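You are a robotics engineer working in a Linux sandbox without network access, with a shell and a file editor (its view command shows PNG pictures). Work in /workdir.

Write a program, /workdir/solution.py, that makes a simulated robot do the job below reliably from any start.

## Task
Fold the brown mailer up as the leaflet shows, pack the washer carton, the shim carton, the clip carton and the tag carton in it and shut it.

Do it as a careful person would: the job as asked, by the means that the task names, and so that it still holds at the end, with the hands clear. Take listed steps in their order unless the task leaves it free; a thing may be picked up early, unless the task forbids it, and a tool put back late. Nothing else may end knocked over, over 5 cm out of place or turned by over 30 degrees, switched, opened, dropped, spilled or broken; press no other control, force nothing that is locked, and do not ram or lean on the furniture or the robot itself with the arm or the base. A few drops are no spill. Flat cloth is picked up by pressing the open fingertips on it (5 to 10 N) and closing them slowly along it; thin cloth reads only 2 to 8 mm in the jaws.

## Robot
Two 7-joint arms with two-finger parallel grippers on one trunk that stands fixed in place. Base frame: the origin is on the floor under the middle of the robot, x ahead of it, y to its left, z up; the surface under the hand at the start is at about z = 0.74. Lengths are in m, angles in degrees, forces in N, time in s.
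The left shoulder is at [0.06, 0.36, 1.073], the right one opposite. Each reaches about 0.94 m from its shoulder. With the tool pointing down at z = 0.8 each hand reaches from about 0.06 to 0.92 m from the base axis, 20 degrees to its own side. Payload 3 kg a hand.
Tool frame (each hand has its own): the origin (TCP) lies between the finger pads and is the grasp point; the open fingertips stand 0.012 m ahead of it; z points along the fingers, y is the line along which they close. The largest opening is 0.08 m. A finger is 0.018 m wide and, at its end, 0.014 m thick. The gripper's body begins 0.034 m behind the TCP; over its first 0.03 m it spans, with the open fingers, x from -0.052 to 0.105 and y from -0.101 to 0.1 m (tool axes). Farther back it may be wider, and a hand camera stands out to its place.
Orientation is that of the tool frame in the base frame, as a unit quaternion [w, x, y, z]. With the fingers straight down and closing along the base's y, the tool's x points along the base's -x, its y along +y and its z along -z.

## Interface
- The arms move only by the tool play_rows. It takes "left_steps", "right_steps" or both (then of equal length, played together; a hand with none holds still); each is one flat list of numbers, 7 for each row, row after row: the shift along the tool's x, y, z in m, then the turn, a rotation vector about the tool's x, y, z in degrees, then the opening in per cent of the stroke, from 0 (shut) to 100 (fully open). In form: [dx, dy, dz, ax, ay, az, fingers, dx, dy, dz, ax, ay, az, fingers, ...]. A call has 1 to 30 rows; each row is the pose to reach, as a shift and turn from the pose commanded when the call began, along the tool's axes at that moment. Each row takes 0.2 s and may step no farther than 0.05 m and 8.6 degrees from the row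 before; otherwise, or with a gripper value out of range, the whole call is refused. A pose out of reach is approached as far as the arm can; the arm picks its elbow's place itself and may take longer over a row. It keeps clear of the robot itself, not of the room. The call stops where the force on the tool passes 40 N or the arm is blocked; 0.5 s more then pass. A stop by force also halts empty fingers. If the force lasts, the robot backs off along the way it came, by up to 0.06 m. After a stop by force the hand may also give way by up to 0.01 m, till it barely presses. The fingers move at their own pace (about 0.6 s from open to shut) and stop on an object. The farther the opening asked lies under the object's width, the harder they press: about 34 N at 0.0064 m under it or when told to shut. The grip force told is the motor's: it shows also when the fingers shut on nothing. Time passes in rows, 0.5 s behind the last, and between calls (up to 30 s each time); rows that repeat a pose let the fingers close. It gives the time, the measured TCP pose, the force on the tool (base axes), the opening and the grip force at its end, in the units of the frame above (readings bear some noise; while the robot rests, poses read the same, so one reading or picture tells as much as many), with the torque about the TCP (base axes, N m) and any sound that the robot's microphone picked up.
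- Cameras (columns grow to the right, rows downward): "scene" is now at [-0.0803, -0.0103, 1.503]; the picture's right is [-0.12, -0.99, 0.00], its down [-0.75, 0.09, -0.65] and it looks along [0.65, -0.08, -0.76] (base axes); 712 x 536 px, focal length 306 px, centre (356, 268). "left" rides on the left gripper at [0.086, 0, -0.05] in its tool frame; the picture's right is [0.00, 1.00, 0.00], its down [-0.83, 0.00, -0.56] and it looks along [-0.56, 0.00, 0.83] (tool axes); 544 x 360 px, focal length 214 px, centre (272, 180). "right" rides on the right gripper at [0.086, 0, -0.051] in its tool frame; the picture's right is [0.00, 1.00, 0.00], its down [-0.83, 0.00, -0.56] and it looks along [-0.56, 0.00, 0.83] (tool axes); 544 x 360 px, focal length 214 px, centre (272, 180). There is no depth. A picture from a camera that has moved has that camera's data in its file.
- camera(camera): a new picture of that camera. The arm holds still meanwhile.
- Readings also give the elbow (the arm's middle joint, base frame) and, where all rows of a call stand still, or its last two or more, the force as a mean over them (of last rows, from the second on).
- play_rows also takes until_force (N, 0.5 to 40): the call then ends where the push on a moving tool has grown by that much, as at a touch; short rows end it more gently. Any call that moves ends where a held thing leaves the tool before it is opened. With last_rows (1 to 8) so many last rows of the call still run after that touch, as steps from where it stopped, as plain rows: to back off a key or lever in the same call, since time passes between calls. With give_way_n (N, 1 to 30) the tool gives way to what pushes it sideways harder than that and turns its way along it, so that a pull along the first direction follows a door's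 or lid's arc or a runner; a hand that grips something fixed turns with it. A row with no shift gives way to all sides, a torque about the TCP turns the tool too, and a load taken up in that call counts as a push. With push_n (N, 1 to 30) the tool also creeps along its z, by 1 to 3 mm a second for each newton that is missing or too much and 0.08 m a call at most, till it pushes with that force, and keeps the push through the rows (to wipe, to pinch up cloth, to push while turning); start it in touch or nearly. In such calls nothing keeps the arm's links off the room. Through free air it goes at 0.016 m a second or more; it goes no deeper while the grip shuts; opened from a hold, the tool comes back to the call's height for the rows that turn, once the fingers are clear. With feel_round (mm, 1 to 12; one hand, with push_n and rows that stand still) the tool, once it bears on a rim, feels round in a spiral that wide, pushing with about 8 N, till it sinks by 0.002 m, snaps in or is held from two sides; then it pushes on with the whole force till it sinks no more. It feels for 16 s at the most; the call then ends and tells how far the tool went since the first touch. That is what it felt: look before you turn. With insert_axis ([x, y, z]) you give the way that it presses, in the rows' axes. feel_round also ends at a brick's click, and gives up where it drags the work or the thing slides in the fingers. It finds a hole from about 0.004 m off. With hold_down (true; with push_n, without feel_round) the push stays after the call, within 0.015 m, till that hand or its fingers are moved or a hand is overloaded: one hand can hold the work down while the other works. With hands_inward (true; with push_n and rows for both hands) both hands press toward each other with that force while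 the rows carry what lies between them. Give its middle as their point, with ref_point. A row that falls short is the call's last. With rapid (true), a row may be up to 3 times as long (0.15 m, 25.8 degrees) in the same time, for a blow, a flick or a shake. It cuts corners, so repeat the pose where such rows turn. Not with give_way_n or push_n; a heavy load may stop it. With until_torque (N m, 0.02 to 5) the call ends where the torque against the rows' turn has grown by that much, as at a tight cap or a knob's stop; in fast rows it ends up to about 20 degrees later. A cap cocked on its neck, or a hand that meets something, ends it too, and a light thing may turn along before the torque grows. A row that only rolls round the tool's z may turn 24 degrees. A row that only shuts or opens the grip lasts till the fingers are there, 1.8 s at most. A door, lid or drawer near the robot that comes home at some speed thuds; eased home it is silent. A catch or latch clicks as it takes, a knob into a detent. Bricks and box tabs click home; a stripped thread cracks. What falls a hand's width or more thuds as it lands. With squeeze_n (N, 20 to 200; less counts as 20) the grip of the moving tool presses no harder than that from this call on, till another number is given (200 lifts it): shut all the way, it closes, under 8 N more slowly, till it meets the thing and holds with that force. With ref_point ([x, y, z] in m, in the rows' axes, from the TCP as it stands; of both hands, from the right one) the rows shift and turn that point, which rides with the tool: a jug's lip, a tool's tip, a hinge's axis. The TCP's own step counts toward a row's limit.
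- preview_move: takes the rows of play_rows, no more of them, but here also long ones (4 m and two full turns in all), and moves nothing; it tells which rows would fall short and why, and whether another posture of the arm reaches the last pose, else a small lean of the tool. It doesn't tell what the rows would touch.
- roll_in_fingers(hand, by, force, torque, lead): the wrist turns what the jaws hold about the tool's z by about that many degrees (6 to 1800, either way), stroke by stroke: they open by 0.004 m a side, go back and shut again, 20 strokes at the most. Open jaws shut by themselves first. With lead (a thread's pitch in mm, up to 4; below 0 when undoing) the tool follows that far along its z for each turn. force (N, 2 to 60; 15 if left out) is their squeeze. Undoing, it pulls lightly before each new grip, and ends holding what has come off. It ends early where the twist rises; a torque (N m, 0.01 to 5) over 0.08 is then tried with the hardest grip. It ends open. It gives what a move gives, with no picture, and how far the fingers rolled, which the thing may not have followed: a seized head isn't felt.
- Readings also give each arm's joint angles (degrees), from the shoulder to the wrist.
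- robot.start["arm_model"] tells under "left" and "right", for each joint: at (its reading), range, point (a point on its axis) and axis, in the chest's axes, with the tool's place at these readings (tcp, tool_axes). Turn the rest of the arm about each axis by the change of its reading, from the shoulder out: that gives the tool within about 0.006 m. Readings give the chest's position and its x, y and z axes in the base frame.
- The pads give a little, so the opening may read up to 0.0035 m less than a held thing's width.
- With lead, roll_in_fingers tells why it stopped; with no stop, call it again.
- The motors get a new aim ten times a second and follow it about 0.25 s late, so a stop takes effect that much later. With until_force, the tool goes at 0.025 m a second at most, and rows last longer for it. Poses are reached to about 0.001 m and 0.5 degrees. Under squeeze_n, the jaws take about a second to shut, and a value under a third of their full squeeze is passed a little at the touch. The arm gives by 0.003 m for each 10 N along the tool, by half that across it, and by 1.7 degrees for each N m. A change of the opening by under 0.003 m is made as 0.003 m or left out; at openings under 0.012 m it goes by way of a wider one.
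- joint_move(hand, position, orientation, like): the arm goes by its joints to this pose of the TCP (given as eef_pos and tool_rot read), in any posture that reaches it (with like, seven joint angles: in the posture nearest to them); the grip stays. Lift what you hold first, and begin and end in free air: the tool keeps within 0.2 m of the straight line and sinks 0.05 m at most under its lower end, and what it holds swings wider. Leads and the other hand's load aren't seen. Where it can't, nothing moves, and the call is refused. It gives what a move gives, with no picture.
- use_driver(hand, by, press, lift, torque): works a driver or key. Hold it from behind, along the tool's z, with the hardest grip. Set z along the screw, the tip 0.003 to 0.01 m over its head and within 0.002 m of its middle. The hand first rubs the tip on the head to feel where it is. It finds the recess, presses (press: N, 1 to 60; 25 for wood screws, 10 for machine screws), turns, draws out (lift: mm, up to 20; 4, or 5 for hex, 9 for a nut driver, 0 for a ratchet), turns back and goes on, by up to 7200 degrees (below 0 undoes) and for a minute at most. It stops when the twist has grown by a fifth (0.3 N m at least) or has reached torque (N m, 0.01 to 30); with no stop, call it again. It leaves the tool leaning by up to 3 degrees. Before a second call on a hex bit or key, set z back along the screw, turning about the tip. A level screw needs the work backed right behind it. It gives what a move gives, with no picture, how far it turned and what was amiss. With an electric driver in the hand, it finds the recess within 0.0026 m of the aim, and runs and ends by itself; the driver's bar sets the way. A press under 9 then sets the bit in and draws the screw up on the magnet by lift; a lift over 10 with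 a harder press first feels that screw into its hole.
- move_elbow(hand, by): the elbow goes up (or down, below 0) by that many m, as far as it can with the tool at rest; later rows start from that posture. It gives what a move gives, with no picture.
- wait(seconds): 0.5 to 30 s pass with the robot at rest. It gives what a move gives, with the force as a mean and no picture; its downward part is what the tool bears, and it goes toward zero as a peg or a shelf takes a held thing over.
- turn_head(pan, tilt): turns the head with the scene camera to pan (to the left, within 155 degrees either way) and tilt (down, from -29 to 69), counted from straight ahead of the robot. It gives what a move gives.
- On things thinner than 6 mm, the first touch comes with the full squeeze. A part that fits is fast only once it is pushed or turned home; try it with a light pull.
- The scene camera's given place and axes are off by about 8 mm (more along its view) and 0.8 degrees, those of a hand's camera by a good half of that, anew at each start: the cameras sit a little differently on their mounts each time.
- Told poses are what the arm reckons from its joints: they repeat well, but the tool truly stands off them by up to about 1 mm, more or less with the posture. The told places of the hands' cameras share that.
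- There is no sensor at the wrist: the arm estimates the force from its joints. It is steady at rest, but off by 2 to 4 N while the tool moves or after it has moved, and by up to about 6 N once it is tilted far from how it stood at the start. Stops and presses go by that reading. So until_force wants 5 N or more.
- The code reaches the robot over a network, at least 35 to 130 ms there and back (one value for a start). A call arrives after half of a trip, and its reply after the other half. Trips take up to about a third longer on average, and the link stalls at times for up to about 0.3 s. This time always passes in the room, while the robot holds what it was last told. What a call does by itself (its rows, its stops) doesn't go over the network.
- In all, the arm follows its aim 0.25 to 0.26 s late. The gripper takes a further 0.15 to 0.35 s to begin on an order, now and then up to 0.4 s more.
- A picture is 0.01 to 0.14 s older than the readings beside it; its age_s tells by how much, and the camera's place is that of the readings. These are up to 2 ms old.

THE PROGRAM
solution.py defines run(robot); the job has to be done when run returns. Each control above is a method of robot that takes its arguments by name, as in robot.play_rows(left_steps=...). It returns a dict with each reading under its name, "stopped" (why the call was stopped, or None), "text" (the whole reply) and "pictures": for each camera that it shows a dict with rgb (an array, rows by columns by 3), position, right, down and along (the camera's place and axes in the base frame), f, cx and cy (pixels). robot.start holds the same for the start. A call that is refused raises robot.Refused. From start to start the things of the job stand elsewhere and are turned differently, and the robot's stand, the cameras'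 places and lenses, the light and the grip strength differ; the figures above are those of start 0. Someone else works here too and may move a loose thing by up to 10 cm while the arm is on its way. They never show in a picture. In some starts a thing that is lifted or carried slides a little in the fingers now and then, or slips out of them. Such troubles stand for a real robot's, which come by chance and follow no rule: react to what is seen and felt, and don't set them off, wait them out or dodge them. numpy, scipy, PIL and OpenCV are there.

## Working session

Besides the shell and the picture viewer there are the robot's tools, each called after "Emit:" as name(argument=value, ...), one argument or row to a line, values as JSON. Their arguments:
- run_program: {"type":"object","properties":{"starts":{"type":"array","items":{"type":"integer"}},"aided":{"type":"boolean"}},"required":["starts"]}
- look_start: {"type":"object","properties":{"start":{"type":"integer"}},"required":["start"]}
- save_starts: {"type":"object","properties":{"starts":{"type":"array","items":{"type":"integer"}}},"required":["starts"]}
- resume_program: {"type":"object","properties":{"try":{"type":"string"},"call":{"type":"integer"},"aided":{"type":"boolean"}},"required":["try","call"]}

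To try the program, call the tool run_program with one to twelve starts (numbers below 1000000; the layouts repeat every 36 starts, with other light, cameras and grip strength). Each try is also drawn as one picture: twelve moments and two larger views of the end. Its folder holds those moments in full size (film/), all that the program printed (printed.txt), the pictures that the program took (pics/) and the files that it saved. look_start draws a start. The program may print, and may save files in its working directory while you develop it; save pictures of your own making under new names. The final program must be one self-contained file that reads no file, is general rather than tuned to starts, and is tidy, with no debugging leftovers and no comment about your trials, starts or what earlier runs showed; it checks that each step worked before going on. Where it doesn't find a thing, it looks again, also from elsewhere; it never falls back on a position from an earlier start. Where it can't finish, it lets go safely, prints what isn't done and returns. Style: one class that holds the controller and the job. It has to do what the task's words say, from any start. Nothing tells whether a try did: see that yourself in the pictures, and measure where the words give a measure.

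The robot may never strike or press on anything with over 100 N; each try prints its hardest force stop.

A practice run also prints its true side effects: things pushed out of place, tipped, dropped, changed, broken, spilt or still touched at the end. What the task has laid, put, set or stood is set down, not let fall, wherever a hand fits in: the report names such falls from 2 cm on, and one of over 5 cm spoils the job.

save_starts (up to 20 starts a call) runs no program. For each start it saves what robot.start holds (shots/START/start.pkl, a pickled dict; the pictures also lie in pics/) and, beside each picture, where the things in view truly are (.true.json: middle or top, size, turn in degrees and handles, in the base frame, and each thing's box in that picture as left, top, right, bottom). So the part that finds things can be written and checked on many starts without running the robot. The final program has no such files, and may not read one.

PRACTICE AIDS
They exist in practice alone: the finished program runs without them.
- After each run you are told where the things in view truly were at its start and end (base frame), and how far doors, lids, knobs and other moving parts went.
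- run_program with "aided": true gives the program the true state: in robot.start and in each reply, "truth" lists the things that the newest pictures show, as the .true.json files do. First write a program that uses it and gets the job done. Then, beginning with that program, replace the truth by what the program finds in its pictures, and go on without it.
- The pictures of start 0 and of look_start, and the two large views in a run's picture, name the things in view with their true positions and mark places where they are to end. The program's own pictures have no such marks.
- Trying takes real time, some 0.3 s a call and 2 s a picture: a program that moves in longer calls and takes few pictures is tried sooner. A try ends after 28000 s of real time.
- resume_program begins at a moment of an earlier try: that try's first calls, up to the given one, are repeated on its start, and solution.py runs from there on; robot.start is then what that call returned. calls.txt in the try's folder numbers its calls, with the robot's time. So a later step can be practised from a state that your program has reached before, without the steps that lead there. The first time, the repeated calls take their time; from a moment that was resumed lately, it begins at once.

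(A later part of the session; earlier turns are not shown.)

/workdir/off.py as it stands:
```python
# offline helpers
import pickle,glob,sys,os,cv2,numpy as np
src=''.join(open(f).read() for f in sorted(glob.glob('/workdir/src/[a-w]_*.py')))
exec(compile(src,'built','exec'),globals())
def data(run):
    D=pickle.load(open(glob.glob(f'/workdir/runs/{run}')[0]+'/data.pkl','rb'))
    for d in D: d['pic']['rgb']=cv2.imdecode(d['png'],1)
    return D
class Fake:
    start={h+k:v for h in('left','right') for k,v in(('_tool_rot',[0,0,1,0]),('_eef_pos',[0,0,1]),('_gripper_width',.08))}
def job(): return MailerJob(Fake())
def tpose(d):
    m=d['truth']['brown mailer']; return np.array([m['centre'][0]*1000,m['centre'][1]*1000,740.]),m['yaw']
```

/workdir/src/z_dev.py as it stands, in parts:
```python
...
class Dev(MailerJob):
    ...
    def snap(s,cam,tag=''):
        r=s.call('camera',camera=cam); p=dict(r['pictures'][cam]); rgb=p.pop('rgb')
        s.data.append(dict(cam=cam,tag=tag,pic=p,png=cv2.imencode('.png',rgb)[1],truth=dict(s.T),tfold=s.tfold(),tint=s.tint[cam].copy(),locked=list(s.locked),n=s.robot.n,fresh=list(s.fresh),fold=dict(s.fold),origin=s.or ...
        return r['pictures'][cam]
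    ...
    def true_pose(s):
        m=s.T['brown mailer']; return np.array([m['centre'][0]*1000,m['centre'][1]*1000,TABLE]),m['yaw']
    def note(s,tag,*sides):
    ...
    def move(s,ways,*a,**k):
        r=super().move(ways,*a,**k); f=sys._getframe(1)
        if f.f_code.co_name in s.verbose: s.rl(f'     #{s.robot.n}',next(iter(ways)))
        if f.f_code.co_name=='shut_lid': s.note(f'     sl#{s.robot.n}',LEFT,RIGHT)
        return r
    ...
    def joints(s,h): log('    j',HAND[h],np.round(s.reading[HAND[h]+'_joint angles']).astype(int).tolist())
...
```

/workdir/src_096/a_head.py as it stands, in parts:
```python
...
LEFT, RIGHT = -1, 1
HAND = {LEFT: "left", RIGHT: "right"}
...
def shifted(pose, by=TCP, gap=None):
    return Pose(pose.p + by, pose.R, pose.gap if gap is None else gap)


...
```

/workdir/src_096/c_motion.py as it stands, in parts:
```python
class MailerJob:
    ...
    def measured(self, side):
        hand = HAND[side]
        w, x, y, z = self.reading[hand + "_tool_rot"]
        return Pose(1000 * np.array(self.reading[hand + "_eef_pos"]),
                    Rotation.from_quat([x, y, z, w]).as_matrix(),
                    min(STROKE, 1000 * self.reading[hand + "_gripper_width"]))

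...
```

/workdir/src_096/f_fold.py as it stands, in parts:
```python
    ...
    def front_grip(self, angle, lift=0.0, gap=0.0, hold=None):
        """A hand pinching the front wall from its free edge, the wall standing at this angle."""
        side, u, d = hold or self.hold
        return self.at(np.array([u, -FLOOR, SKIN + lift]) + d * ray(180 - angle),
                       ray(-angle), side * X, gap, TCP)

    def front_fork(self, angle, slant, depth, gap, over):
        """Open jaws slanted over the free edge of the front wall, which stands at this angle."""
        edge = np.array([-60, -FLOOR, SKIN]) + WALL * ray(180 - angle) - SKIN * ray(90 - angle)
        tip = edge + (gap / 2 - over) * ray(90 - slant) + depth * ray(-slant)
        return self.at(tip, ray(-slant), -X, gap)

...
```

```bash
cd /workdir; cat src/d_vision.py src/i_job.py src/z_dev.py src/x2.py; cat res.py mk.sh
```

```text
    # ------------------------------------------------------------------ seeing

    def look(self, camera):
        return self.view_of(camera, self.call("camera", camera=camera)["pictures"][camera])

    def view_of(self, camera, picture):
        """A picture as tones (warmth and greenness, counted from the card's, and brightness)."""
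        smooth = cv2.GaussianBlur(picture["rgb"].astype(np.float32), (0, 0), 0.6)
        red, green, blue = np.log(smooth + 4).transpose(2, 0, 1)
        tones = np.dstack([red - blue, 2 * green - red - blue, green]) - self.tint[camera]
        view = View(camera, 1000 * np.array(picture["position"]),
                    np.column_stack([picture[axis] for axis in ("right", "down", "along")]), picture["f"],
                    np.array([picture["cx"], picture["cy"]]) - 0.5, tones.astype(np.float32))
        return remounted(view, self.mount[camera])

    def across(self, view, points, out, offsets):
        """Pixels and normals of outline points, and the tones on short lines across the outline there."""
        pixels = project(view, self.world(points))
        normals = project(view, self.world(points + out)) - pixels
        normals /= np.linalg.norm(normals, axis=1, keepdims=True) + 1e-9
        return pixels, normals, sample(view.tones, pixels[:, None] + offsets[:, None] * normals[:, None])

    def outline_edges(self, view, reach, panels):
        """Pairs points of the mailer's outline with the nearest step from card to table in the view."""
        points, out = silhouette(self.local(view.eye), self.fold, panels)
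        offsets = np.arange(-reach - 3, reach + 3.6, 0.5)
        pixels, normals, tones = self.across(view, points, out, offsets)
        warmth = tones[..., 0]
        level = np.lib.stride_tricks.sliding_window_view(warmth, 3, axis=1).mean(axis=2)
        inside, outside = level[:, :-11], level[:, 11:]
        middle = (np.minimum(inside, 0.1) + outside) / 2
        before, after = warmth[:, 6:-7] - middle, warmth[:, 7:-6] - middle
        step = (before > 0) & (after <= 0) & (inside > -0.22) & (np.abs(outside - BLUE) < 0.18)
        spot = np.where(step, offsets[6:-7] + 0.5 * before / np.maximum(before - after, 1e-6), np.inf)
        spot = spot[np.arange(len(spot)), np.abs(spot).argmin(axis=1)]
        found = np.isfinite(spot)
        return points[found], normals[found], pixels[found] + spot[found, None] * normals[found]

    def fit_mailer(self, views, panels=tuple(PANELS), reaches=(14, 7, 3, 2), calibrate=False):
        """Fits the mailer's place to its outline in the views, and if asked the cameras' mounts too.

        Tells how many points of the outline then agree with each view.
        """
        cameras = sorted({view.camera for view in views}) if calibrate else []
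        spread = np.array([MOUNT_SPREAD[camera == "scene"] for camera in cameras]).ravel()
        guess = np.array([*self.origin[:2], self.yaw, *np.zeros(len(spread))])

        def seen(values):
            errors = dict(zip(cameras, values[3:].reshape(-1, 6)))
            return [remounted(view, errors[view.camera]) for view in views] if calibrate else views

        def misses(values):
            origin, axes = np.array([*values[:2], TABLE]), turn(Z, values[2])
            return [np.sum((project(view, points @ axes.T + origin) - targets) * normals, axis=1)
                    for view, (points, normals, targets) in zip(seen(values), pairs)]

        for reach in reaches:
            pairs = [self.outline_edges(view, reach, panels) for view in seen(guess)]
            last = guess[:3]
            guess = least_squares(
                lambda values: np.concatenate([*misses(values), values[3:] / spread, (values[:3] - last) / 10]),
                guess, loss="cauchy", f_scale=reach / 3).x
            self.origin, self.yaw = np.array([*guess[:2], TABLE]), guess[2]
        for camera, error in zip(cameras, guess[3:].reshape(-1, 6)):
            self.mount[camera] = self.mount[camera] + error
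        return [int(np.sum(np.abs(miss) < 1.2)) for miss in misses(guess)]

    def locate(self, views):
        """Measures the mailer's place by the panels whose angles are sure. Tells how far it was off."""
        origin, yaw = self.origin, self.yaw
        sure = {name for name, (R, _) in placings(self.fold).items() if R[2, 2] > 0.9999 or name in self.locked}
        agreeing = sum(self.fit_mailer(views, sure, reaches=(10, 5, 3, 2)))
        inside = np.concatenate([self.across(view, *silhouette(self.local(view.eye), self.fold, sure),
                                             np.array([-4.0]))[2][:, 0] for view in views])
        if agreeing < 24 or np.sum(blue(inside)) > agreeing / 5:
            self.origin, self.yaw = origin, yaw
            raise Setback("the mailer is not where it should be")
        if self.hold:
            self.check_pinch(self.hold[0], "front wall")
            u, v, w = self.local(self.measured(self.hold[0]).p)
            self.hold = (self.hold[0], u, np.hypot(v + FLOOR, w - SKIN) - 0.3)
        return np.linalg.norm(self.origin - origin) + 2 * abs(wrap(self.yaw - yaw))

    def confirm_place(self, views, within):
        """Checks by a coarser look that the mailer still lies where it was measured."""
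        measured = self.origin, self.yaw, self.hold
        if self.locate(views) > within:
            raise Setback("the mailer has been moved")
        self.origin, self.yaw, self.hold = measured

    def inspect(self, side):
        """Looks down at the mailer from one side."""
        self.lift_clear(side, 130)
        self.swing(side, self.flank(side, 225, 30, 170, self.goal[side].gap), "flank")
        return self.look(HAND[side])

    def size_up(self, *sides):
        """Measures the mailer's place from these sides, or else from both and from the head. Gives the views."""
        views = [self.inspect(side) for side in sides or HAND]
        if not sides:
            views.append(self.look("scene"))
        self.locate(views)
        return views

    def edge_evidence(self, views, fold, panels):
        """How well the rims of these panels, creased so, lie on edges in the views with card inside them."""
        placed, total = placings(fold), 0.0
        for view in views:
            points, out = visible_contour(self.local(view.eye), placed, panels)
            if len(points):
                tones = self.across(view, points, out, np.arange(-3.0, 3.1))[2]
                steps = np.linalg.norm((tones[:, 2:] - tones[:, :-2]) * EDGE_WEIGHTS, axis=2)
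                total += np.nansum(np.minimum(steps, 1)[:, 1:4] @ (0.25, 0.5, 0.25) - 0.45 - (tones[:, 0, 0] < -0.3))
        return total

    def read_folds(self, views, choices):
        """Measures creases together, each from a choice of angles. Tells the angle of the first."""
        moved = [name for name in PANELS if choices.keys() & lineage(name)]
        folds = ({**self.fold, **dict(zip(choices, angles))} for angles in product(*choices.values()))
        self.fold = max(folds, key=lambda fold: self.edge_evidence(views, fold, moved))
        return self.fold[next(iter(choices))]

    # ------------------------------------------------------------------ the stages of the job
    # Each stage looks first, does what is missing, and tells whether it has been seen to be complete.

    def bring_blank(self):
        """Clears the way and slides the blank to where its front wall hangs over the table's edge."""
        self.survey()
        target = np.array([self.edge + 90, self.bench, TABLE])
        room = painted([[target + (v, u, 0) for u in (-wide, wide) for v in (-150, deep)]
                        for wide, deep in ((345, -55), (300, 175), (160, 245), (110, 330))], 6)
        swept = []
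        for share in np.linspace(0, 1, 16):
            origin, yaw = self.origin + share * (target - self.origin), self.yaw + share * wrap(-90 - self.yaw)
            swept += outlines(FLAT, origin, yaw)
            swept.append(origin + np.array([(u, v, 0) for u in (-195, 195) for v in (-90, 90)]) @ turn(Z, yaw).T)
        self.clear_away(painted(swept, 8), room)
        self.rest()
        self.slide_blank(target, -90.0)
        self.clear_away(room, room)
        return True

    def front_wall(self):
        """Folds the front wall well past upright and keeps hold of it."""
        if not self.hold and self.fold["front"] < 25:
            self.fold["front"] = 0.0
            self.size_up()
            if abs(self.origin[0] - self.edge - 90) > 6 or abs(wrap(self.yaw + 90)) > 3:
                self.bring_blank()
                return False
            self.fork_front()
        self.hold_front(LEFT)
        self.turn_front(126)
        self.wait(8)
        self.check_pinch(LEFT, "front wall")
        return True

    def back_wall(self):
        self.hold_front(LEFT)
        self.turn_front(80)
        if self.fold["back"]:
            self.carry_to(self.edge + 90)
            if self.read_folds(self.size_up(RIGHT), {"back": range(0, 98, 3), "lid": range(-33, 7, 3)}) >= 80:
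                return True
        self.raise_back()
        self.crease_back()
        return False

    def present(self, side):
        """Has the other hand hold the box at the working place, ready for this one. Gives this one's views."""
        self.hold_front(-side)
        self.turn_front(90)
        views = self.size_up(side)
        if abs(self.origin[0] - self.edge - 90) + 5 * abs(wrap(self.yaw + 90)) < 10:
            return views
        self.carry_to(self.edge + 90)
        return self.size_up(side)

    def ears(self, side):
        views = self.present(side)
        pending = [end for end, name in ((1, "back ear"), (-1, "front ear"))
                   if self.read_folds(views, {part(name, side): range(-60, 120, 3)}) < 78]
        for end in pending:
            self.fold_ear(side, end)
        self.sounds = ""
        return not pending

    def side_wall(self, side):
        self.hold_front(-side)
        self.turn_front(90)
        if self.fold[part("side", side)] < 30:
            self.present(side)
            self.raise_side(side)
            self.check_pinch(-side, "front wall")
        if self.read_folds([self.inspect(side), self.look("scene")], {part("side", side): range(0, 95, 3)}) < 30:
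            return False
        self.roll_side(side)
        if not self.lock_side(side):
            return False
        self.fold["back"] = 90.0
        self.locked += ["front", "back", part("side", side), part("rim", side)]
        return True

    def free_box(self):
        """Lets go of the erected box and measures it and its lid. Gives the views."""
        self.let_go_front()
        views = self.size_up()
        self.read_folds(views, {"lid": np.arange(-50, 93, 1.5)})
        return views

    def stand_back(self):
        self.free_box()
        self.rest()
        return True

    def packing(self, name):
        """Lays a carton in the box, where they lie in two rows of two."""
        u, v, offset = SLOTS[self.slot % len(SLOTS)]
        grip = self.carton_grip(name, 0, offset)
        if self.boxed(name):
            self.search_carton(name)
        elif self.far(name) or grip.tilt or self.under_hand(name, grip, 12, grip.width / 2 + 24) > 1:
            box = painted([self.world([(u, v, 0) for u in (-230, 230) for v in (-110, 500)])])
            self.park(name, box, box)
        else:
            self.stow(name, grip, u, v)
        if not self.boxed(name):
            return False
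        del self.cartons[name]
        self.slot += 1
        return True

    def centred_box(self):
        """Measures the box and, while it is open, brings it back if it has strayed. Gives the views."""
        views, place = self.free_box(), np.array([self.edge + 95, self.bench, TABLE])
        in_place = np.linalg.norm(self.origin - place) < 30 and abs(wrap(self.yaw + 90)) < 6
        if in_place or self.fold["lid"] > 20:
            return views
        self.slide_box(place)
        return self.free_box()

    def tuck_flap(self):
        if self.read_folds(self.centred_box(), {"tuck": range(-15, 120, 3)}) > 48:
            return True
        self.hold_wall(LEFT)
        self.fold_tuck(RIGHT)
        self.leave_wall(LEFT)
        return False

    def wings(self):
        views = self.centred_box()
        for side in (RIGHT, LEFT):
            if self.read_folds(views, {part("wing", side): range(-15, 125, 3)}) < 84:
                self.hold_wall(-side)
                self.fold_wing(side)
                self.leave_wall(-side)
                return False
        return True

    def closing(self):
        self.centred_box()
        self.clamp(LEFT)
        if self.fold["lid"] < -3:
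            self.stand_lid(RIGHT)
            self.read_folds([self.inspect(RIGHT)], {"lid": np.arange(-30, 40, 1.5)})
        self.shut_lid(RIGHT)
        self.move({LEFT: shifted(self.goal[LEFT], self.axes @ (-40, 0, 60))})
        self.free_box()
        return self.fold["lid"] > 84 and self.is_shut()

    # ------------------------------------------------------------------ the job

    def recover(self):
        """Gets the hands free after a setback and finds the mailer anew."""
        for side in HAND:
            if not self.hold or side != self.hold[0]:
                self.withdraw(side)
        if self.hold:
            with suppress(Setback):
                self.reseat_front()
                self.confirm_place([self.inspect(-self.hold[0])], 25)
                return
            self.let_go_front()
        self.find_mailer()
        if self.fold["front"] > 25:
            self.size_up()

    def persist(self, stage):
        """Repeats a stage till it is complete. Tells whether it got so far."""
        upset = False
        for _ in range(9):
            try:
                if upset:
                    self.recover()
                upset = False
                if stage():
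                    return True
            except Setback as setback:
                print("Setback:", setback)
                upset = True
        return False

    def stages(self):
        return [
            ("bringing the blank to the table's edge", self.bring_blank),
            ("folding up the front wall", self.front_wall),
            ("folding up the back wall", self.back_wall),
            ("folding in the right ears", partial(self.ears, RIGHT)),
            ("locking the right side wall", partial(self.side_wall, RIGHT)),
            ("folding in the left ears", partial(self.ears, LEFT)),
            ("locking the left side wall", partial(self.side_wall, LEFT)),
            ("letting go of the box", self.stand_back),
            *((f"packing the {name} carton", partial(self.packing, name)) for name in HUES),
            ("folding the tuck flap", self.tuck_flap),
            ("folding the lid's wings", self.wings),
            ("shutting the lid", self.closing)]

    def work(self, stages):
        while stages and self.persist(stages[0][1]):
            del stages[0]
        for side in HAND:
            with suppress(Setback):
                if stages:
                    self.withdraw(side)
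                self.rest(side)
        print("Not done: " + "; ".join(name for name, _ in stages) if stages else "The mailer is packed and shut.")

import traceback, builtins, pickle, sys, copy, base64, zlib
def log(*a):
    with open('log.txt','a') as f: builtins.print(*a,file=f)
def print(*a):
    e=sys.exc_info()[1]; log(*a,*([[f.name for f in traceback.extract_tb(e.__traceback__) if f.name not in('g','<lambda>','persist')]] if e else []))
def short(k): return ''.join(w[0] for w in k.split())
class Dev(MailerJob):
    def __init__(s,robot):
        s.T={}; s.data=[]; s.states={}; s.tag=''; super().__init__(robot); s.truth(robot.start)
    def truth(s,r):
        tr=r.get('truth') or []
        if isinstance(tr,dict): tr=tr.get('things',[])
        s.fresh={t['name'].replace('brown mailer ',''):t for t in tr} or getattr(s,'fresh',{}); s.T.update(s.fresh)
    def call(s,c,**a):
        r=super().call(c,**a); s.truth(r)
        ex={k:v for k,v in r.items() if not (k.startswith(('left_','right_','chest','head')) or 'allow a turn' in k or k in ('t','text','stopped','truth','pictures','arm_model','taken','stops so far'))}
        if ex: log('   note #%d %s:'%(s.robot.n,[f.name for f in traceback.extract_stack() if f.name not in('call','move','g','jaws','swing','look','snap')][-1]),str(ex).replace('out of reach, approached as far as the arm can','OOR').replace('; the commanded pose is now the measured one','')[:170])
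        return r
    def snap(s,cam,tag=''):
        r=s.call('camera',camera=cam); p=dict(r['pictures'][cam]); rgb=p.pop('rgb')
        s.data.append(dict(cam=cam,tag=tag,pic=p,png=cv2.imencode('.png',rgb)[1],truth=dict(s.T),tfold=s.tfold(),tint=s.tint[cam].copy(),locked=list(s.locked),n=s.robot.n,fresh=list(s.fresh),fold=dict(s.fold),origin=s.origin.copy(),yaw=s.yaw,mount=s.mount[cam].copy()))
        return r['pictures'][cam]
    def save(s): pickle.dump(s.data,open('data.pkl','wb')); open('states.txt','w').write(repr({n:{k:(base64.b64encode(zlib.compress(np.packbits(v).tobytes())) if k=='free' else v) for k,v in st.items()} for n,st in s.states.items()}))
    def true_pose(s):
        m=s.T['brown mailer']; return np.array([m['centre'][0]*1000,m['centre'][1]*1000,TABLE]),m['yaw']
    def note(s,tag,*sides):
        o=''
        for h in sides:
            p=s.measured(h); o+=f" {HAND[h][0]}:{np.round(s.local(p.p+p.R@TIP),1).tolist()} g{p.gap:.1f} F{np.round(s.force(h)@s.axes).astype(int).tolist()}"
        m=s.T.get('brown mailer')
        if m:
            a=' '.join(f"{short(k)}={v['now']:.0f}" for k,v in sorted(s.fresh.items()) if 'now' in v and abs(v['now'])>1.5)
            o+=f" | m{np.round(s.local(np.array(m['centre'])*1000)).astype(int).tolist()} {wrap(m['yaw']-s.yaw):.0f} t{m['tilt']} {a}"
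        log(f"{s.reading['t']:.0f} {tag}{o}")
    def rl(s,tag,h):
        t=s.tfold(); p=s.measured(h); a=[t.get(part(n,h),0) for n in('side','rim','lining')]
        u=98+63*np.cos(np.radians(a[0]))+7*np.cos(np.radians(a[0]+a[1]))+63.9*np.cos(np.radians(sum(a))); w=1.5+63*np.sin(np.radians(a[0]))+7*np.sin(np.radians(a[0]+a[1]))+63.9*np.sin(np.radians(sum(a)))
        log(f"{tag} {a} tab u{u:.1f} w{w:.1f} tip{np.round(s.local(p.p+p.R@TIP),1)[::2].tolist()} g{p.gap:.1f} F{np.round(s.force(h)@s.axes).astype(int).tolist()} G{s.reading[HAND[h]+'_grasp_force']} H{np.round(s.force(-h)@s.axes).astype(int).tolist()}")
    def move(s,ways,*a,**k):
        r=super().move(ways,*a,**k); f=sys._getframe(1)
        if f.f_code.co_name in s.verbose: s.rl(f'     #{s.robot.n}',next(iter(ways)))
        if f.f_code.co_name=='shut_lid': s.note(f'     sl#{s.robot.n}',LEFT,RIGHT)
        return r
    verbose=('lock_side','leave_wall')
    def joints(s,h): log('    j',HAND[h],np.round(s.reading[HAND[h]+'_joint angles']).astype(int).tolist())
    def look(s,cam):
        return s.view_of(cam,s.snap(cam,sys._getframe(1).f_code.co_name+'<'+sys._getframe(2).f_code.co_name+'<'+sys._getframe(3).f_code.co_name+'<'+sys._getframe(4).f_code.co_name))
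    def tfold(s):
        o={}
        for k in PANELS:
            n=k.rstrip('+-'); n={'front':'front wall','back':'back wall','tuck':'tuck flap','wing':'lid wing','side':'outer wall','rim':'wall top','lining':'inner wall'}.get(n,n)
            n={'+':'right ','-':'left '}.get(k[-1],'')+n
            if n in s.T: o[k]=s.T[n]['now']
        return o
    def read_folds(s,views,ch):
        r=super().read_folds(views,ch); t=s.tfold(); log('   read',*[f"{n}={s.fold[n]:.0f}/{t.get(n,np.nan):.0f}" for n in ch]); return r
    def locate(s,views):
        try: r=super().locate(views); log(f"   locate {r:.1f} bare/agree {s.bare[0]}/{s.bare[1]} {s.err()}"); return r
        except Setback: log(f"   locate FAIL {s.bare} {s.err()}"); raise
    def match_mailer(s,v):
        r=super().match_mailer(v); log('   match %.2f'%r[0]); return r
    def persist(s,stage):
        r=super().persist(stage); s.state(''); log(f'STAGE {s.k} {r} #{s.robot.n}'); s.k+=1; return r
    k=0
    def err(s):
        if 'brown mailer' not in s.T: return ''
        o,y=s.true_pose(); return f"err{np.round((s.origin-o)@s.axes,1)[:2].tolist()} {wrap(s.yaw-y):.1f}"
    def spot_carton(s,name,view,*a):
        r=super().spot_carton(name,view,*a); t=s.T.get(name+' carton')
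        if sys._getframe(1).f_code.co_name in('note_carton',):
            log(f"   spot {name} {r[0]:.2f}",*([np.round(r[1].p[:2]-np.array(t['centre'][:2])*1000,1),round(wrap(r[1].yaw-t['yaw'],180))] if r[1] and t else []))
        return r
_tc=trace_carton
def trace_carton(name,view,carton):
    r=_tc(name,view,carton); t=sys._getframe(1).f_locals['self'].T.get(name+' carton')
    log(f"   spot {name} {r[0]:.2f} traced",*([np.round(r[1].p[:2]-np.array(t['centre'][:2])*1000,1),round(wrap(r[1].yaw-t['yaw'],180))] if t else [])); return r
def traced(name):
    f=getattr(Dev,name)
    def g(s,*a,**k):
        s.calls0=s.ncalls(); r=f(s,*a,**k); arg=[x for x in a if isinstance(x,(str,int))]
        t=s.T.get(str(arg[0])+' carton') if arg else None
        s.note(f"#{s.ncalls()} {name}{arg}->{r}"+(f" c{np.round(s.local(np.array(t['centre'])*1000)).astype(int).tolist()} {wrap(t['yaw']-s.yaw,180):.0f} t{t['tilt']}" if t else '')+(f" hold{np.round(s.hold,1).tolist()}" if s.hold else '')); s.state(name); return r
    setattr(Dev,name,g)
Dev.ncalls=lambda s:s.robot.n
def state(s,name):
    s.states[s.robot.n]={k:copy.deepcopy(getattr(s,k)) for k in 'origin yaw fold hold edge left bench free mount tint cartons slot sounds locked goal T'.split()}
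Dev.state=state
class Counted:
    def __init__(s,r): s.r=r; s.n=0; s.start=r.start; s.Refused=r.Refused
    def __getattr__(s,k):
        def f(**a): s.n+=1; return getattr(s.r,k)(**a)
        return f
for n in 'survey slide_blank park fork_front raise_back crease_back fold_ear raise_side lock_side stow fold_tuck fold_wing clamp stand_lid shut_lid recover slide_box'.split(): traced(n)
def restore(j,st):
    for k,v in st.items():
        if k=='free': v=np.unpackbits(np.frombuffer(zlib.decompress(base64.b64decode(v)),np.uint8))[:MAP[...,0].size].reshape(MAP.shape[:2])>0
        if k=='T': v={**v,**j.T}
        if k=='goal': v={h:shifted(j.goal[h],gap=v[h].gap) for h in v}
        setattr(j,k,v)
def run(robot):
    j=Dev(Counted(robot))
    try: main(j)
    except Setback as e: log('SETBACK',e,[f.name for f in traceback.extract_tb(e.__traceback__) if f.name!='g'][2:],'#',j.robot.n); j.snap('scene','fail'); j.note('fail',LEFT,RIGHT); j.joints(LEFT); j.joints(RIGHT)
    except Exception: log('CRASH','\n'.join(l[:160] for l in traceback.format_exc().split('\n') if '^^' not in l)[-900:])
    finally: j.save()
def main(j): j.work(j.stages())
# res.py RUN:CALL[,RUN:CALL...] 'code' : build a solution.py that resumes from the job state after that call
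import sys,glob,os
from off import *
from numpy import array,float32
S={}
for rc in sys.argv[1].split(','):
    run,n=rc.split(':'); n=int(n); d=glob.glob(f'runs/{run}')[0]
    t=[float(l.split()[1]) for l in open(d+'/calls.txt') if l.split()[0]==str(n)][0]
    A=eval(open(d+'/states.txt').read()); S[t]=(n,A[max(k for k in A if k<=n)])
code=sys.argv[2]
if os.path.exists(code): code=open(code).read()
open('src/x3.py','w').write("from numpy import array,float32\ndef main(j):\n    S="+repr(S)+"\n    j.robot.n,st=S[min(S,key=lambda t:abs(t-j.reading['t']))]\n    restore(j,st)\n"+"".join("    "+l+"\n" for l in code.split("\n")))
os.system('sh mk.sh x3')
# sh mk.sh x0 = final build; any other xN = dev build
cd /workdir/src
if [ $1 = x0 ]; then python3 - <<'PY'
import glob,re
parts=[open(f).read().strip('\n') for f in sorted(glob.glob('[a-w]_*.py'))+['x0.py']]
s=parts[0]
for p in parts[1:]: s+=('\n\n' if p.startswith(' ') else '\n\n\n')+p
open('../solution.py','w').write(s+'\n')
PY
else cat [a-w]_*.py | sed 's/^        if agreeing < 24/        self.bare = np.sum(blue(inside)), agreeing\n&/' | cat - z_dev.py $1.py > ../solution.py; fi
python3 -c "import ast;ast.parse(open('/workdir/solution.py').read())"
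```

```bash
cd /workdir; cat src/g_pack.py src/h_shut.py
```

```text
    # ------------------------------------------------------------------ cartons

    def nearer_hand(self, name):
        return min(HAND, key=lambda side: span(side, self.cartons[name].p))

    def cluttered(self, name):
        """The cells that something other than this carton and the flat blank stands on."""
        others = painted([cuboid(carton) for other, carton in self.cartons.items() if other != name])
        return others | (~self.free & (MAP[..., 0] > self.edge + 12) & (MAP[..., 1] < self.left - 12))

    def carton_pose(self, carton, grip, height, gap):
        """The hand over a carton, its fingertips at this height above the table."""
        along = turn(Z, carton.yaw + grip.heading) @ X
        c, s = cos_sin(grip.tilt)
        R = frame(-c * Z - s * along, along)
        return Pose(carton.p + grip.offset * along + height * Z - R @ TIP, R, gap)

    def carton_grip(self, name, across, offset):
        """A grip with the carton's long (0) or short (1) measure between the jaws, leaning if it is far."""
        carton, side = self.cartons[name], self.nearer_hand(name)
        home = unit((SHOULDER * (1, -side, 0) - carton.p) * (1, 1, 0))
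        heading = min((90 * (1 - across) + extra for extra in (0, 180)),
                      key=lambda angle: abs(wrap(carton.yaw + angle - 180)))
        along = turn(Z, carton.yaw + heading) @ X
        lack = max(0.0, span(side, carton.p + offset * along) - REACH)
        return Grip(side, heading, offset, min(lack / 3.0 / max(along @ home, 0.1), 90), carton.size[across])

    def under_hand(self, name, grip, length, width):
        """How many cluttered cells lie within these distances of the TCP, along the tool's x and y."""
        pose = self.carton_pose(self.cartons[name], grip, 0, 0)
        corners = [pose.p + pose.R @ (a * length, b * width, 0) for a in (-1, 1) for b in (-1, 1)]
        return np.sum(painted([corners]) & self.cluttered(name))

    def grip_risk(self, name, grip):
        """How much the fingers, and less so the hand's body, would stand over other things."""
        zones = ((12, grip.width / 2 + 25, 10), (14, grip.width / 2 + 32, 1), (30, 105, 0.1))
        return (sum(weight * self.under_hand(name, grip, length, width) for length, width, weight in zones)
                + abs(grip.offset) / 5 + (grip.width > 40) + grip.tilt / 5 + 30 * max(0, grip.tilt - 28))

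    def far(self, name):
        return span(self.nearer_hand(name), self.cartons[name].p) > REACH - 5

    def parking_place(self, name, barred, unwanted):
        """The nearest free place outside the barred cells and, if it can be, outside the unwanted."""
        carton, side = self.cartons[name], self.nearer_hand(name)
        cost = np.linalg.norm(MAP - carton.p, axis=2) + 1000 * widened(unwanted, 32, 20)
        cost += 2000 * widened(self.cluttered(name), 60, 48) + 3 * np.maximum(span(side, MAP) - REACH + 100, 0)
        cost[widened(barred | self.cluttered(name) | ~self.free, 36, 24)] = np.inf
        cost[(side * (self.bench - MAP[..., 1]) < 0) | (span(side, MAP) > REACH - 15)] = np.inf
        if np.isinf(cost.min()):
            raise Setback(f"there is no room to set the {name} carton aside")
        return MAP[np.unravel_index(cost.argmin(), cost.shape)].copy()

    def travel(self, side, pose):
        """Takes an empty hand, fingers down, to a pose: over the cartons and round the open lid."""
        if self.locked and self.local(self.goal[side].p)[1] > FLOOR and np.linalg.norm(self.goal[side].p - pose.p) > 60:
            self.rest(side)
        self.lift_clear(side)
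        self.swing(side, shifted(pose, max(0, TABLE + 235 - pose.p[2]) * Z), "down")
        self.move({side: pose}, step=40)

    def make_room(self, side, pose):
        """Slides the box along the table's edge if it stands where a hand or its forearm has to come down."""
        hand = painted([pose.p + np.array([(x, y, 0) for x in xs for y in (-half, half)]) @ pose.R.T
                        for xs, half in (((-32, 32), 102), ((-55, 108), 22))])
        ahead = unit((pose.p - SHOULDER * (1, -side, 1)) * (1, 1, 0))
        forearm = painted([[pose.p + along * ahead + side * bulge * np.cross(Z, ahead)
                            for along in (-200, -30) for bulge in (-60, 155)]])

        def in_the_way(origin, yaw, margin):
            panels = dict(zip(PANELS, outlines(self.fold, origin, yaw)))
            return (side * (origin[1] - pose.p[1]) < 0 or np.any(painted(panels.values(), margin) & hand)
                    or np.any(painted([panels["lid"], panels["tuck"]], margin) & forearm))

        if not in_the_way(self.origin, self.yaw, 6):
            return
        for y in sorted(np.arange(self.bench - 220, self.left - 110, 10), key=lambda y: abs(y - self.origin[1])):
            place = np.array([self.edge + 90, y, TABLE])
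            track = painted([[end + (v, u, 0) for end in (self.origin, place) for u in (-104, 104) for v in (-64, 64)]])
            if not in_the_way(place, -90, 18) and not np.any(track & self.cluttered(None)):
                return self.slide_box(place)
        raise Setback("the box is in the arm's way")

    def pick_up(self, name, grip, depth):
        """Grips a carton after a close look. Fails if it no longer lies as it was last seen."""
        side, carton, gap = grip.side, self.cartons[name], grip.width + 18
        if self.locked:
            self.make_room(side, self.carton_pose(carton, grip, 0, gap))
        self.rest(-side)
        self.travel(side, self.carton_pose(carton, grip, carton.size[2] + 65, gap))
        view = self.look(HAND[side])
        share, seen = trace_carton(name, view, carton)
        if share < 0.65:
            if not self.note_carton(name, view):
                self.search_carton(name)
            return False
        self.cartons[name] = seen
        if np.linalg.norm(seen.p - carton.p) > 14 or seen.size[2] != carton.size[2]:
            return False
        self.move({side: self.carton_pose(seen, grip, seen.size[2] + 8, gap)})
        if self.move({side: self.carton_pose(seen, grip, seen.size[2] - depth, gap)}, step=5, until_force=9):
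            self.move({side: shifted(self.goal[side], 75 * Z)})
        elif abs(self.jaws(side, 0, squeeze_n=20) - grip.width) < 4.5:
            return True
        else:
            self.release(side, gap)
        return False

    def release(self, side, gap):
        self.jaws(side, gap, squeeze_n=200)
        self.move({side: shifted(self.goal[side], 75 * Z)})

    def holds(self, grip):
        return abs(self.jaws(grip.side, 0) - grip.width) < 6

    def carry(self, name, grip, way, end):
        """Carries the held carton along a way, lowers it to its end and lets go.

        Tells whether it arrived or slipped out. After any other setback it is taken back first.
        """
        side = grip.side
        way = [self.goal[side], *way]
        try:
            self.move({side: way}, twist=7, carrying=True)
            self.move({side: end}, step=5, carrying=True, until_force=9)
            if self.measured(side).p[2] > end.p[2] + 7:
                raise Blocked(f"the {name} carton met something on its way down")
            return self.holds(grip)
        except Setback:
            if not self.holds(grip):
                return False
            here = self.goal[side]
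            passed = max(2, np.argmin([np.linalg.norm(pose.p - here.p) for pose in way]))
            self.move({side: [shifted(here, (way[passed].p[2] + 10 - here.p[2]) * Z), *way[passed - 1:0:-1]]},
                      twist=7, carrying=True)
            self.move({side: way[0]}, step=5, carrying=True, until_force=9)
            raise
        finally:
            self.cartons[name] = self.cartons[name]._replace(p=self.goal[side].p * (1, 1, 0) + TABLE * Z)
            self.release(side, grip.width + 6)

    def park(self, name, barred, unwanted):
        """Sets a carton down, square to the table, at a place where it is out of the way."""
        grip = min((self.carton_grip(name, *way) for way in ((1, 0), (1, 15), (1, -15), (0, 0))),
                   key=lambda option: self.grip_risk(name, option))
        if grip.tilt > 34:
            raise Setback(f"the {name} carton lies out of reach")
        place = self.parking_place(name, barred, unwanted)
        if not self.pick_up(name, grip, 12.5):
            return
        carton = self.cartons[name]
        low = carton.size[2] - 12.5
        askew = wrap(carton.yaw + grip.heading - 180)
        if grip.heading % 180:
            askew -= 90 * np.sign(askew)
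        parked = carton._replace(p=place, yaw=carton.yaw - askew)
        way = [self.carton_pose(spot, grip, low + 24, 0) for spot in (carton, parked)]
        if self.carry(name, grip, way, self.carton_pose(parked, grip, low + 0.5, 0)):
            self.cartons[name] = parked
        else:
            self.search_carton(name)

    def clear_away(self, barred, unwanted):
        """Parks the cartons that lie far off or on the barred cells, the farthest first."""
        for _ in range(14):
            astray = [name for name, carton in self.cartons.items()
                      if self.far(name) or np.any(painted([cuboid(carton)]) & barred)]
            if not astray:
                return
            self.park(max(astray, key=lambda name: self.cartons[name].p[0]), barred, unwanted)
        raise Setback("the cartons cannot be cleared out of the way")

    def stow(self, name, grip, u, v):
        """Takes a carton round the open lid and lays it in the box, then looks where it lies."""
        self.rest(-grip.side)
        self.confirm_place([self.look("scene")], 9)
        if not self.pick_up(name, grip, 9):
            return
        carton, side = self.cartons[name], grip.side
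        low = carton.size[2] - 9
        start = self.local(carton.p)

        def over(u, v, w, tilt=0.0):
            return self.at((u, v, w), inward(-np.sign(u), tilt), -Y, 0)

        wide = side * max(265, abs(start[0])) if start[1] > 30 else start[0]
        way = [self.carton_pose(carton, grip, low + 26, 0), over(wide, start[1], low + 26),
               over(wide, min(start[1], 0), low + 26), over(side * 205, -5, low + 28),
               over(side * 160, -5, low + 78), over(u, v, low + 78, 5)]
        # The hand's body stays above the walls; its lean keeps the outer finger off the side wall.
        try:
            self.carry(name, grip, way, over(u, v, max(25.5, low + 6), 5))
        except Blocked:
            self.slot += 1
            raise
        self.search_carton(name)

    def boxed(self, name):
        return np.all(np.abs(self.local(self.cartons[name].p)[:2]) < (90, FLOOR))

    def lies_inside(self, name):
        """Whether a hand's camera, raised over the box, sees the carton's colour on the floor."""
        side = min(HAND, key=lambda side: np.linalg.norm(self.goal[side].p - self.origin))
        self.rest(-side)
        self.travel(side, self.at((side * 20, 5, 150), -Z, -Y, 60))
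        view = self.look(HAND[side])
        self.move({side: self.at((side * 270, -10, 170), -Z, -Y, 60)}, step=45)
        with suppress(Setback):
            self.locate([view])
        spots = self.world([[(u, v, 21) for u in np.arange(-88, 88, 1.0)] for v in np.arange(-56, 56, 1.0)])
        tones = sample(view.tones, project(view, spots))
        beside_label = cv2.dilate(pale(tones).astype(np.uint8), np.ones((9, 9), np.uint8)) > 0
        return np.sum(coloured(tones, name) & beside_label) > 120 or np.sum(coloured(tones, name, 1.7)) > 250

    # ------------------------------------------------------------------ flaps and lid

    @property
    def lean(self):
        """The lid's angle from +v: 90 upright, 180 shut."""
        return 90 + self.fold["lid"]

    def wall_grip(self, side, gap, w=30.0, out=0.0):
        return self.at((side * (94.5 + out), -30, w), -Z, -Y, gap)

    def hold_wall(self, side):
        """Steadies the box by one of its double side walls."""
        self.lift_clear(side)
        self.swing(side, self.wall_grip(side, 34, 230, 90), "down")
        self.move({side: [self.wall_grip(side, 34, 110), self.wall_grip(side, 34)]}, step=20)
        self.jaws(side, 0)
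        self.check_pinch(side, "side wall", 7, 13)

    def leave_wall(self, side):
        """Lets go of a side wall. The grip lifts its tabs a little, so the palm presses them home again."""
        self.jaws(side, 13)
        self.move({side: self.wall_grip(side, 13, 23)}, step=4, dwell=1)
        self.move({side: self.wall_grip(side, 13, 14)}, step=1.5, dwell=4)
        self.move({side: self.wall_grip(side, 13)}, step=4)
        self.jaws(side, 30)
        self.move({side: [self.wall_grip(side, 30, 100), self.wall_grip(side, 30, 140, 160)]}, step=25)

    def slide_box(self, place):
        """Draws the box by a side wall to a place, and turns it square to the table."""
        side = LEFT if place[1] > self.origin[1] else RIGHT
        self.rest(-side)
        self.hold_wall(side)
        self.origin, self.yaw = place, -90.0
        self.move({side: self.wall_grip(side, 0)}, step=10, twist=3, dwell=1)
        self.leave_wall(side)
        self.size_up()

    def fold_tuck(self, side):
        """Pinches the tuck flap from the side and bends it so far that it stays springy."""
        c, s = cos_sin(25)

        def pose(angle, gap, out=0.0):
            along = ray(self.lean + angle)
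            z = -side * c * X - s * along
            return self.at(on_lid(self.lean, side * 64, LID) + 36 * along - out * z, z, along, gap, TCP)

        now = self.fold["tuck"]
        self.lift_clear(side)
        self.swing(side, pose(now, 60, 90), "flap")
        self.move({side: [pose(now, 60, 60), pose(now, 60)]}, step=20)
        self.jaws(side, 0)
        self.check_pinch(side, "tuck flap")
        self.move({side: [pose(angle, 0) for angle in np.linspace(now, 115, 9)[1:]]}, twist=5, dwell=20)
        self.move({side: [pose(angle, 0) for angle in (100, 85, 70)]})
        self.jaws(side, 30)
        self.move({side: [pose(70, 30, 90), shifted(pose(70, 30, 90), self.axes @ (side * 70 * X))]}, step=25)
        self.fold["tuck"] = 65.0

    def fold_wing(self, side):
        """Sweeps a wing of the lid in and squeezes it against the lid, so that it springs back to square."""
        c, s = cos_sin(10)
        along = ray(self.lean)

        def pose(u, front, gap):
            return self.at(on_lid(self.lean, side * u, 50, front - gap / 2), -side * c * X - s * along, along, gap)

        self.swing(side, pose(220, -20, 40), "flap")
        self.move({side: [pose(170, -28, 40), pose(125, -28, 40)]}, step=20)
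        sweep = ((125, 15, 40), (121, 28, 44), (111, 37, 52), (99, 42, 56), (87, 43, 56), (72, 38, 50), (58, 28, 38))
        self.move({side: [pose(*stage) for stage in sweep]}, step=7, dwell=1)
        self.move({side: pose(58, 7.5, 9)}, step=3, dwell=3)
        self.wait(6)
        self.move({side: [pose(58, 24, 30), pose(125, 24, 30), pose(215, 24, 30)]}, step=12)
        self.fold[part("wing", side)] = 98.0

    def clamp(self, side):
        """Holds the box down by two fingertips on the outer edge of a side wall."""
        def pose(u, w):
            return self.at((side * u, 10, w), inward(side, 40), side * X, 60)

        self.lift_clear(side)
        self.swing(side, pose(180, 170), "clamp")
        self.move({side: [pose(150, 130), pose(100, 80), pose(100, 74)]}, step=20, dwell=2)
        unloaded = self.force(side)[2]
        for w in (66, 63, 61, 59, 57, 55):
            self.move({side: pose(100, w)}, step=4, dwell=2)
            if self.force(side)[2] - unloaded > 13:
                return
        raise Setback("the side wall was not felt under the clamping hand")

    def stand_lid(self, side):
        """Pushes the lid past upright from behind, so that it then stands about upright."""
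        def pose(lean, back=0.0, up=0.0):
            return self.at(on_lid(lean, side * 20, 104, -SKIN) + (0, 9 + back, up), -Z, -Y, 0)

        self.lift_clear(side)
        self.swing(side, pose(self.lean, 30, 110), "down")
        self.move({side: pose(self.lean, 30)}, step=25)
        self.move({side: [pose(lean) for lean in np.linspace(self.lean, 116, 6)]}, step=10, dwell=18)
        self.move({side: [pose(100), pose(85, 10), pose(85, 20, 100)]}, step=15)
        self.fold["lid"] = 5.0

    def shut_lid(self, side):
        """Takes lid and tuck flap in the fork of the open jaws, steers the flap in and presses the lid home."""
        gap = 40.0

        def pose(lean, slant, along, out=0.0, back=0.0):
            tip = on_lid(lean, -side * 20, along, -SKIN - back) + gap / 2 * ray(slant + 90) + out * ray(slant)
            return self.at(tip, -ray(slant), side * X, gap)

        def fork(lean, slant, tuck, **clearance):
            (c, s), (c_tuck, s_tuck) = cos_sin(lean - slant), cos_sin(tuck)
            return pose(lean, slant, LID - gap * s + (SKIN + (gap * c - SKIN) * c_tuck) / s_tuck, **clearance)

        start = min(self.lean, 140)
        slant = min(start - 18, 105)
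        self.swing(side, fork(start, slant, 90, out=110), "across")
        self.move({side: [fork(start, slant, 90, out=50, back=4), fork(start, slant, 90, out=10, back=4),
                          fork(start, slant, 95, back=1)]}, step=10)
        self.move({side: [fork(*stage) for stage in ((105, 82, 92), (120, 94, 92), (135, 104, 96))
                          if stage[0] > start + 3]}, step=10)
        self.move({side: [fork(*stage) for stage in ((141, 108, 106), (146, 110, 114), (151, 110, 114),
                                                     (156, 110, 113), (161, 110, 108))]}, step=4)
        # Once the flap is in, the hand leans back so that the front finger comes up over the lid's corner.
        self.move({side: [pose(*stage) for stage in ((165, 100, 76), (170, 90, 77), (173, 77, 77), (175, 78, 70))]},
                  step=5, twist=5)
        for lean in (178, 180, 182, 184):
            self.move({side: pose(lean, 90, 70)}, step=4, twist=5, dwell=2)
            if self.force(side)[2] > 22:
                break
        self.wait(6)
        self.move({side: pose(184, 90, 70, out=100)}, step=12)
        self.fold.update({"lid": 90.0, "tuck": 90.0})

    def is_shut(self):
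        """Whether a close look from the side shows the lid down and the tuck flap inside."""
        self.move({RIGHT: [self.flank(RIGHT, 200, -10, 100, STROKE), self.flank(RIGHT, 150, -10, 45, STROKE)]})
        views = [self.look("right")]
        self.move({RIGHT: self.flank(RIGHT, 225, 30, 170, STROKE)})
        if not 87 <= self.read_folds(views, {"lid": range(60, 94)}) <= 91:
            return False
        return all(self.edge_evidence(views, {**self.fold, "tuck": angle}, ["tuck"]) < 9 for angle in range(0, 50, 4))
```

```bash
cd /workdir; ls runs/103_start186; sed -n 70,110p runs/103_start186/calls.txt | cut -c1-200; head -c 5000 runs/103_start186/log.txt
```

```text
calls.txt
data.pkl
film
film.png
log.txt
pics
printed.txt
solution.py
states.txt
70 105.9 s play_rows
71 108.2 s play_rows
72 111.0 s play_rows
73 112.5 s play_rows
74 114.3 s play_rows
75 116.4 s play_rows
76 117.6 s play_rows
77 120.0 s joint_move
78 120.1 s camera
79 120.8 s play_rows
80 123.4 s joint_move
81 123.4 s camera
82 123.5 s camera
83 124.7 s play_rows
84 127.0 s joint_move
85 130.2 s joint_move
86 131.8 s play_rows
87 131.8 s camera
88 134.1 s play_rows
89 135.6 s play_rows
90 136.9 s play_rows
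91 138.8 s play_rows
92 141.0 s play_rows
93 142.9 s play_rows
94 144.9 s play_rows
95 146.8 s play_rows
96 148.2 s play_rows
97 149.6 s play_rows
98 153.1 s joint_move
99 153.9 s play_rows
100 156.4 s joint_move
101 157.4 s turn_head
102 157.5 s camera
103 160.3 s joint_move
104 160.4 s camera
105 163.2 s joint_move
106 163.2 s camera
107 163.3 s camera
108 164.5 s play_rows
109 166.8 s joint_move
110 167.7 s play_rows
   match 0.90
32 #21 survey[]->None | m[0, 1, 1] -0 t0 
   locate 2.1 bare/agree 1/111 err[0.0, 0.9] 0.2
   locate 6.4 bare/agree 0/298 err[-0.1, 0.2] 0.2
53 #35 slide_blank[]->None | m[0, 0, 2] -0 t0 
   spot tag 1.00 traced [0.1 1.2] 0
   note #45 carry: {'stopped in row 5 (right hand)': 'the held thing left the tool'}
   spot tag 0.92 [-0.5 -0.3] -1
76 #51 park['tag']->None c[219, 215, 9] 83 t0 | m[0, 0, 2] -0 t0 
   spot shim 1.00 traced [ 0.7 -2.3] -1
96 #63 park['shim']->None c[-333, 171, 9] -89 t0 | m[0, 0, 2] -0 t0 
   spot clip 1.00 traced [0.1 0.1] 0
118 #76 park['clip']->None c[330, 140, 9] -89 t0 | m[0, 0, 2] -0 t0 
STAGE 0 True #76
   locate 0.8 bare/agree 0/701 err[-0.7, 0.3] 0.1
   locate 0.4 bare/agree 0/240 err[-0.5, 0.0] 0.1
Setback: the front wall is not in the left hand ['front_wall', 'fork_front', 'check_pinch']
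   note #96 lift_clear: {'left hand OOR': "row 3 (row 3: the arm would meet the robot's body; short by 0.006 m and 0.0 degrees)"}
   match 0.74
157 #102 recover[]->None | m[4, -6, 2] 2 t0 
   locate 10.1 bare/agree 0/612 err[0.0, 0.7] -0.2
   match 0.77
200 #130 survey[]->None | m[0, 0, 2] 0 t0 
   locate 1.4 bare/agree 9/99 err[0.8, 0.6] -0.5
   note #140 slide_blank: {'stopped in row 7 (right hand)': 'the force on the tool passed its limit at 42 N (the readings are from after the stop)'}
Setback: stopped in row 7 (right hand): the force on the tool passed its limit at 42 N (the readings are from after the stop); the commanded pose is now the measured one ['front_wall', 'bring_blank', 'slide_blank', 'move', 'move']
   match 0.77
232 #150 recover[]->None | m[-1, -1, 2] -1 t0 lbe=9
   locate 4.0 bare/agree 0/579 err[-0.1, 0.5] -0.4
   match 0.79
273 #178 survey[]->None | m[0, 0, 2] 0 t0 lbe=9
   locate 0.9 bare/agree 1/97 err[0.9, -0.0] -0.2
   note #188 slide_blank: {'stopped in row 5 (left hand)': 'the force on the tool passed its limit at 45 N (the readings are from after the stop)'}
Setback: stopped in row 5 (left hand): the force on the tool passed its limit at 45 N (the readings are from after the stop); the commanded pose is now the measured one ['front_wall', 'bring_blank', 'slide_blank', 'move', 'move']
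   match 0.78
305 #198 recover[]->None | m[-2, 0, 2] -1 t0 lbe=9
   locate 3.9 bare/agree 0/545 err[-0.4, 0.3] 0.3
   match 0.78
349 #226 survey[]->None | m[-1, 1, 2] -0 t0 lbe=9
   locate FAIL (np.int64(22), 101) err[0.6, -0.6] 0.3
Setback: the mailer is not where it should be ['front_wall', 'bring_blank', 'slide_blank', 'confirm_place', 'locate', 'locate']
   match 0.79
372 #241 recover[]->None | m[-2, 0, 2] -0 t0 lbe=9
   locate 2.1 bare/agree 0/529 err[0.2, -0.2] 0.1
   match 0.78
415 #269 survey[]->None | m[0, 1, 2] -0 t0 lbe=9
   locate FAIL (np.int64(27), 91) err[0.5, -0.6] 0.2
Setback: the mailer is not where it should be ['front_wall', 'bring_blank', 'slide_blank', 'confirm_place', 'locate', 'locate']
   match 0.79
436 #284 recover[]->None | m[-2, 0, 2] -0 t0 lbe=9
   locate 2.2 bare/agree 0/544 err[0.1, 0.3] 0.1
   match 0.79
480 #312 survey[]->None | m[0, 1, 2] -0 t0 lbe=9
   locate 1.5 bare/agree 14/96 err[1.4, -0.9] 0.4
   note #322 slide_blank: {'stopped in row 6 (left hand)': 'the force on the tool passed its limit at 47 N (the readings are from after the stop)'}
Setback: stopped in row 6 (left hand): the force on the tool passed its limit at 47 N (the readings are from after the stop); the commanded pose is now the measured one ['front_wall', 'bring_blank', 'slide_blank', 'move', 'move']
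   match 0.79
512 #332 recover[]->None | m[-2, -1, 2] 0 t0 lbe=8
   locate 1.7 bare/agree 0/540 err[0.7, 0.9] -0.2
   match 0.79
552 #360 survey[]->None | m[-1, 0, 2] 0 t0 lbe=8
   locate FAIL (np.int64(28), 98) err[0.9, 0.0] -0.1
Setback: the mailer is not where it should be ['front_wall', 'bring_blank', 'slide_blank', 'confirm_place', 'locate', 'locate']
   match 0.79
575 #375 recover[]->None | m[-2, -1, 2] 0 t0 lbe=8
   locate 1.7 bare/agree 0/561 err[0.6, 0.8] -0.2
   match 0.79
616 #403 survey[]->None | m[-1, 0, 2] 0 t0 lbe=8
   locate 1.4 bare/agree 20/103 err[2.0, -0.0] 0.2
   note #413 slide_blank: {'stopped in row 5 (left hand)': 'the force on the tool passed its limit at 49 N (the readings are from after the stop)'}
Setback: stopped in row 5 (left hand): the force on the tool passed its limit at 49 N (the readings are from after the stop); the commanded pose is now the measured one ['front_wall', 'bring_blank', 'slide_blank', 'move', 'move']
   match 0.78
647 #423 recover[]->None | m[3, -1, 2] 1 t0 lbe=8
   locate 5.7 bare/agree 0/573 err[0.2, -0.1] 0.1
   match 0.80
689 #451 survey[]->None | m[-1, 1, 2] -0 t0 lbe=8
   locate 1.6 bare/agree 15/85 err[1.6, -0.1] 0.0
   locate 3.2 bare/agree 1/236 err[1.4, -1.3] 0.6
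710 #465 slide_blank[]->None | m[-1, 1, 2] -1 t0 lbe=8
   spot tag 1.00 traced [-2.1  1.2] 0
718 #471 park['tag']->None c[224, 216, 9] 81 t0 | m[-1, 1, 2] -1 t0 
STAGE 1 False #471
Not done: folding up the front wall; folding up the back wall; folding i
```

```bash
cd /workdir; cat > r6.txt <<'EOF'
self=j
self.goal={h:shifted(self.measured(h),gap=self.goal[h].gap) for h in HAND}
log('origin',self.origin,self.yaw,self.edge,self.bench)
self.goal[LEFT]=shifted(self.goal[LEFT],gap=54)
self.snap('right'); self.note('ready',LEFT)
self.origin,self.yaw=self.true_pose(); log(self.origin,self.yaw)
for depth,over in ((-8,10),(8,10),(22,8)):
    self.move({LEFT:self.front_fork(0,48,depth,54,over)},step=8); self.snap('right'); self.note('in',LEFT); self.joints(LEFT)
self.move({LEFT: self.front_fork(3, 24, 23, 50, 4)}, twist=5); self.snap('right'); self.note('a',LEFT); self.joints(LEFT)
self.move({LEFT: self.front_fork(10, 24, 24, 20, 3)}, step=10); self.snap('right'); self.note('b',LEFT)
hold = (LEFT, -60.0, 49.0)
self.move({LEFT: self.front_fork(18, 24, 25, 10, 1)}, step=5); self.snap('right'); self.note('c',LEFT)
self.move({LEFT: self.front_grip(24, hold=hold)}, step=5, dwell=4); self.snap('right'); self.note('d',LEFT)
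EOF
python3 res.py 103_start186:87 r6.txt; cat shw.py; cat lg.sh; cat runs/103_start186/calls.txt | head -3
```

```text
# shw.py RUN cols scale idx... : montage of the logged looks -> m1.png
from off import *
D=data(sys.argv[1]); cols=int(sys.argv[2]); sc=float(sys.argv[3])
ims=[]
for i in sys.argv[4:]:
    crop=None
    if ':' in i: i,c=i.split(':'); crop=list(map(int,c.split(',')))
    d=D[int(i)]; m=d['pic']['rgb'][...,::-1]
    if crop: m=m[crop[1]:crop[3],crop[0]:crop[2]]
    m=cv2.resize(m,None,fx=sc,fy=sc,interpolation=cv2.INTER_CUBIC).copy(); cv2.putText(m,f"{i} #{d['n']} {d['tag'][:22]}",(3,12),0,.4,(0,255,255)); ims.append(m)
h=max(m.shape[0] for m in ims); w=max(m.shape[1] for m in ims)
W=np.zeros((h*((len(ims)+cols-1)//cols),w*cols,3),np.uint8)
for k,m in enumerate(ims): W[k//cols*h:k//cols*h+m.shape[0],k%cols*w:k%cols*w+m.shape[1]]=m
cv2.imwrite('m1.png',W)
# lg.sh [width] [n runs]
for D in $(ls -d /workdir/runs/* | tail -${2:-1}); do echo "== $(basename $D) $(tail -1 $D/calls.txt)"; cat $D/log.txt 2>/dev/null | cut -c1-${1:-220}; done
1 1.6 s joint_move
2 3.2 s joint_move
3 4.3 s turn_head
```

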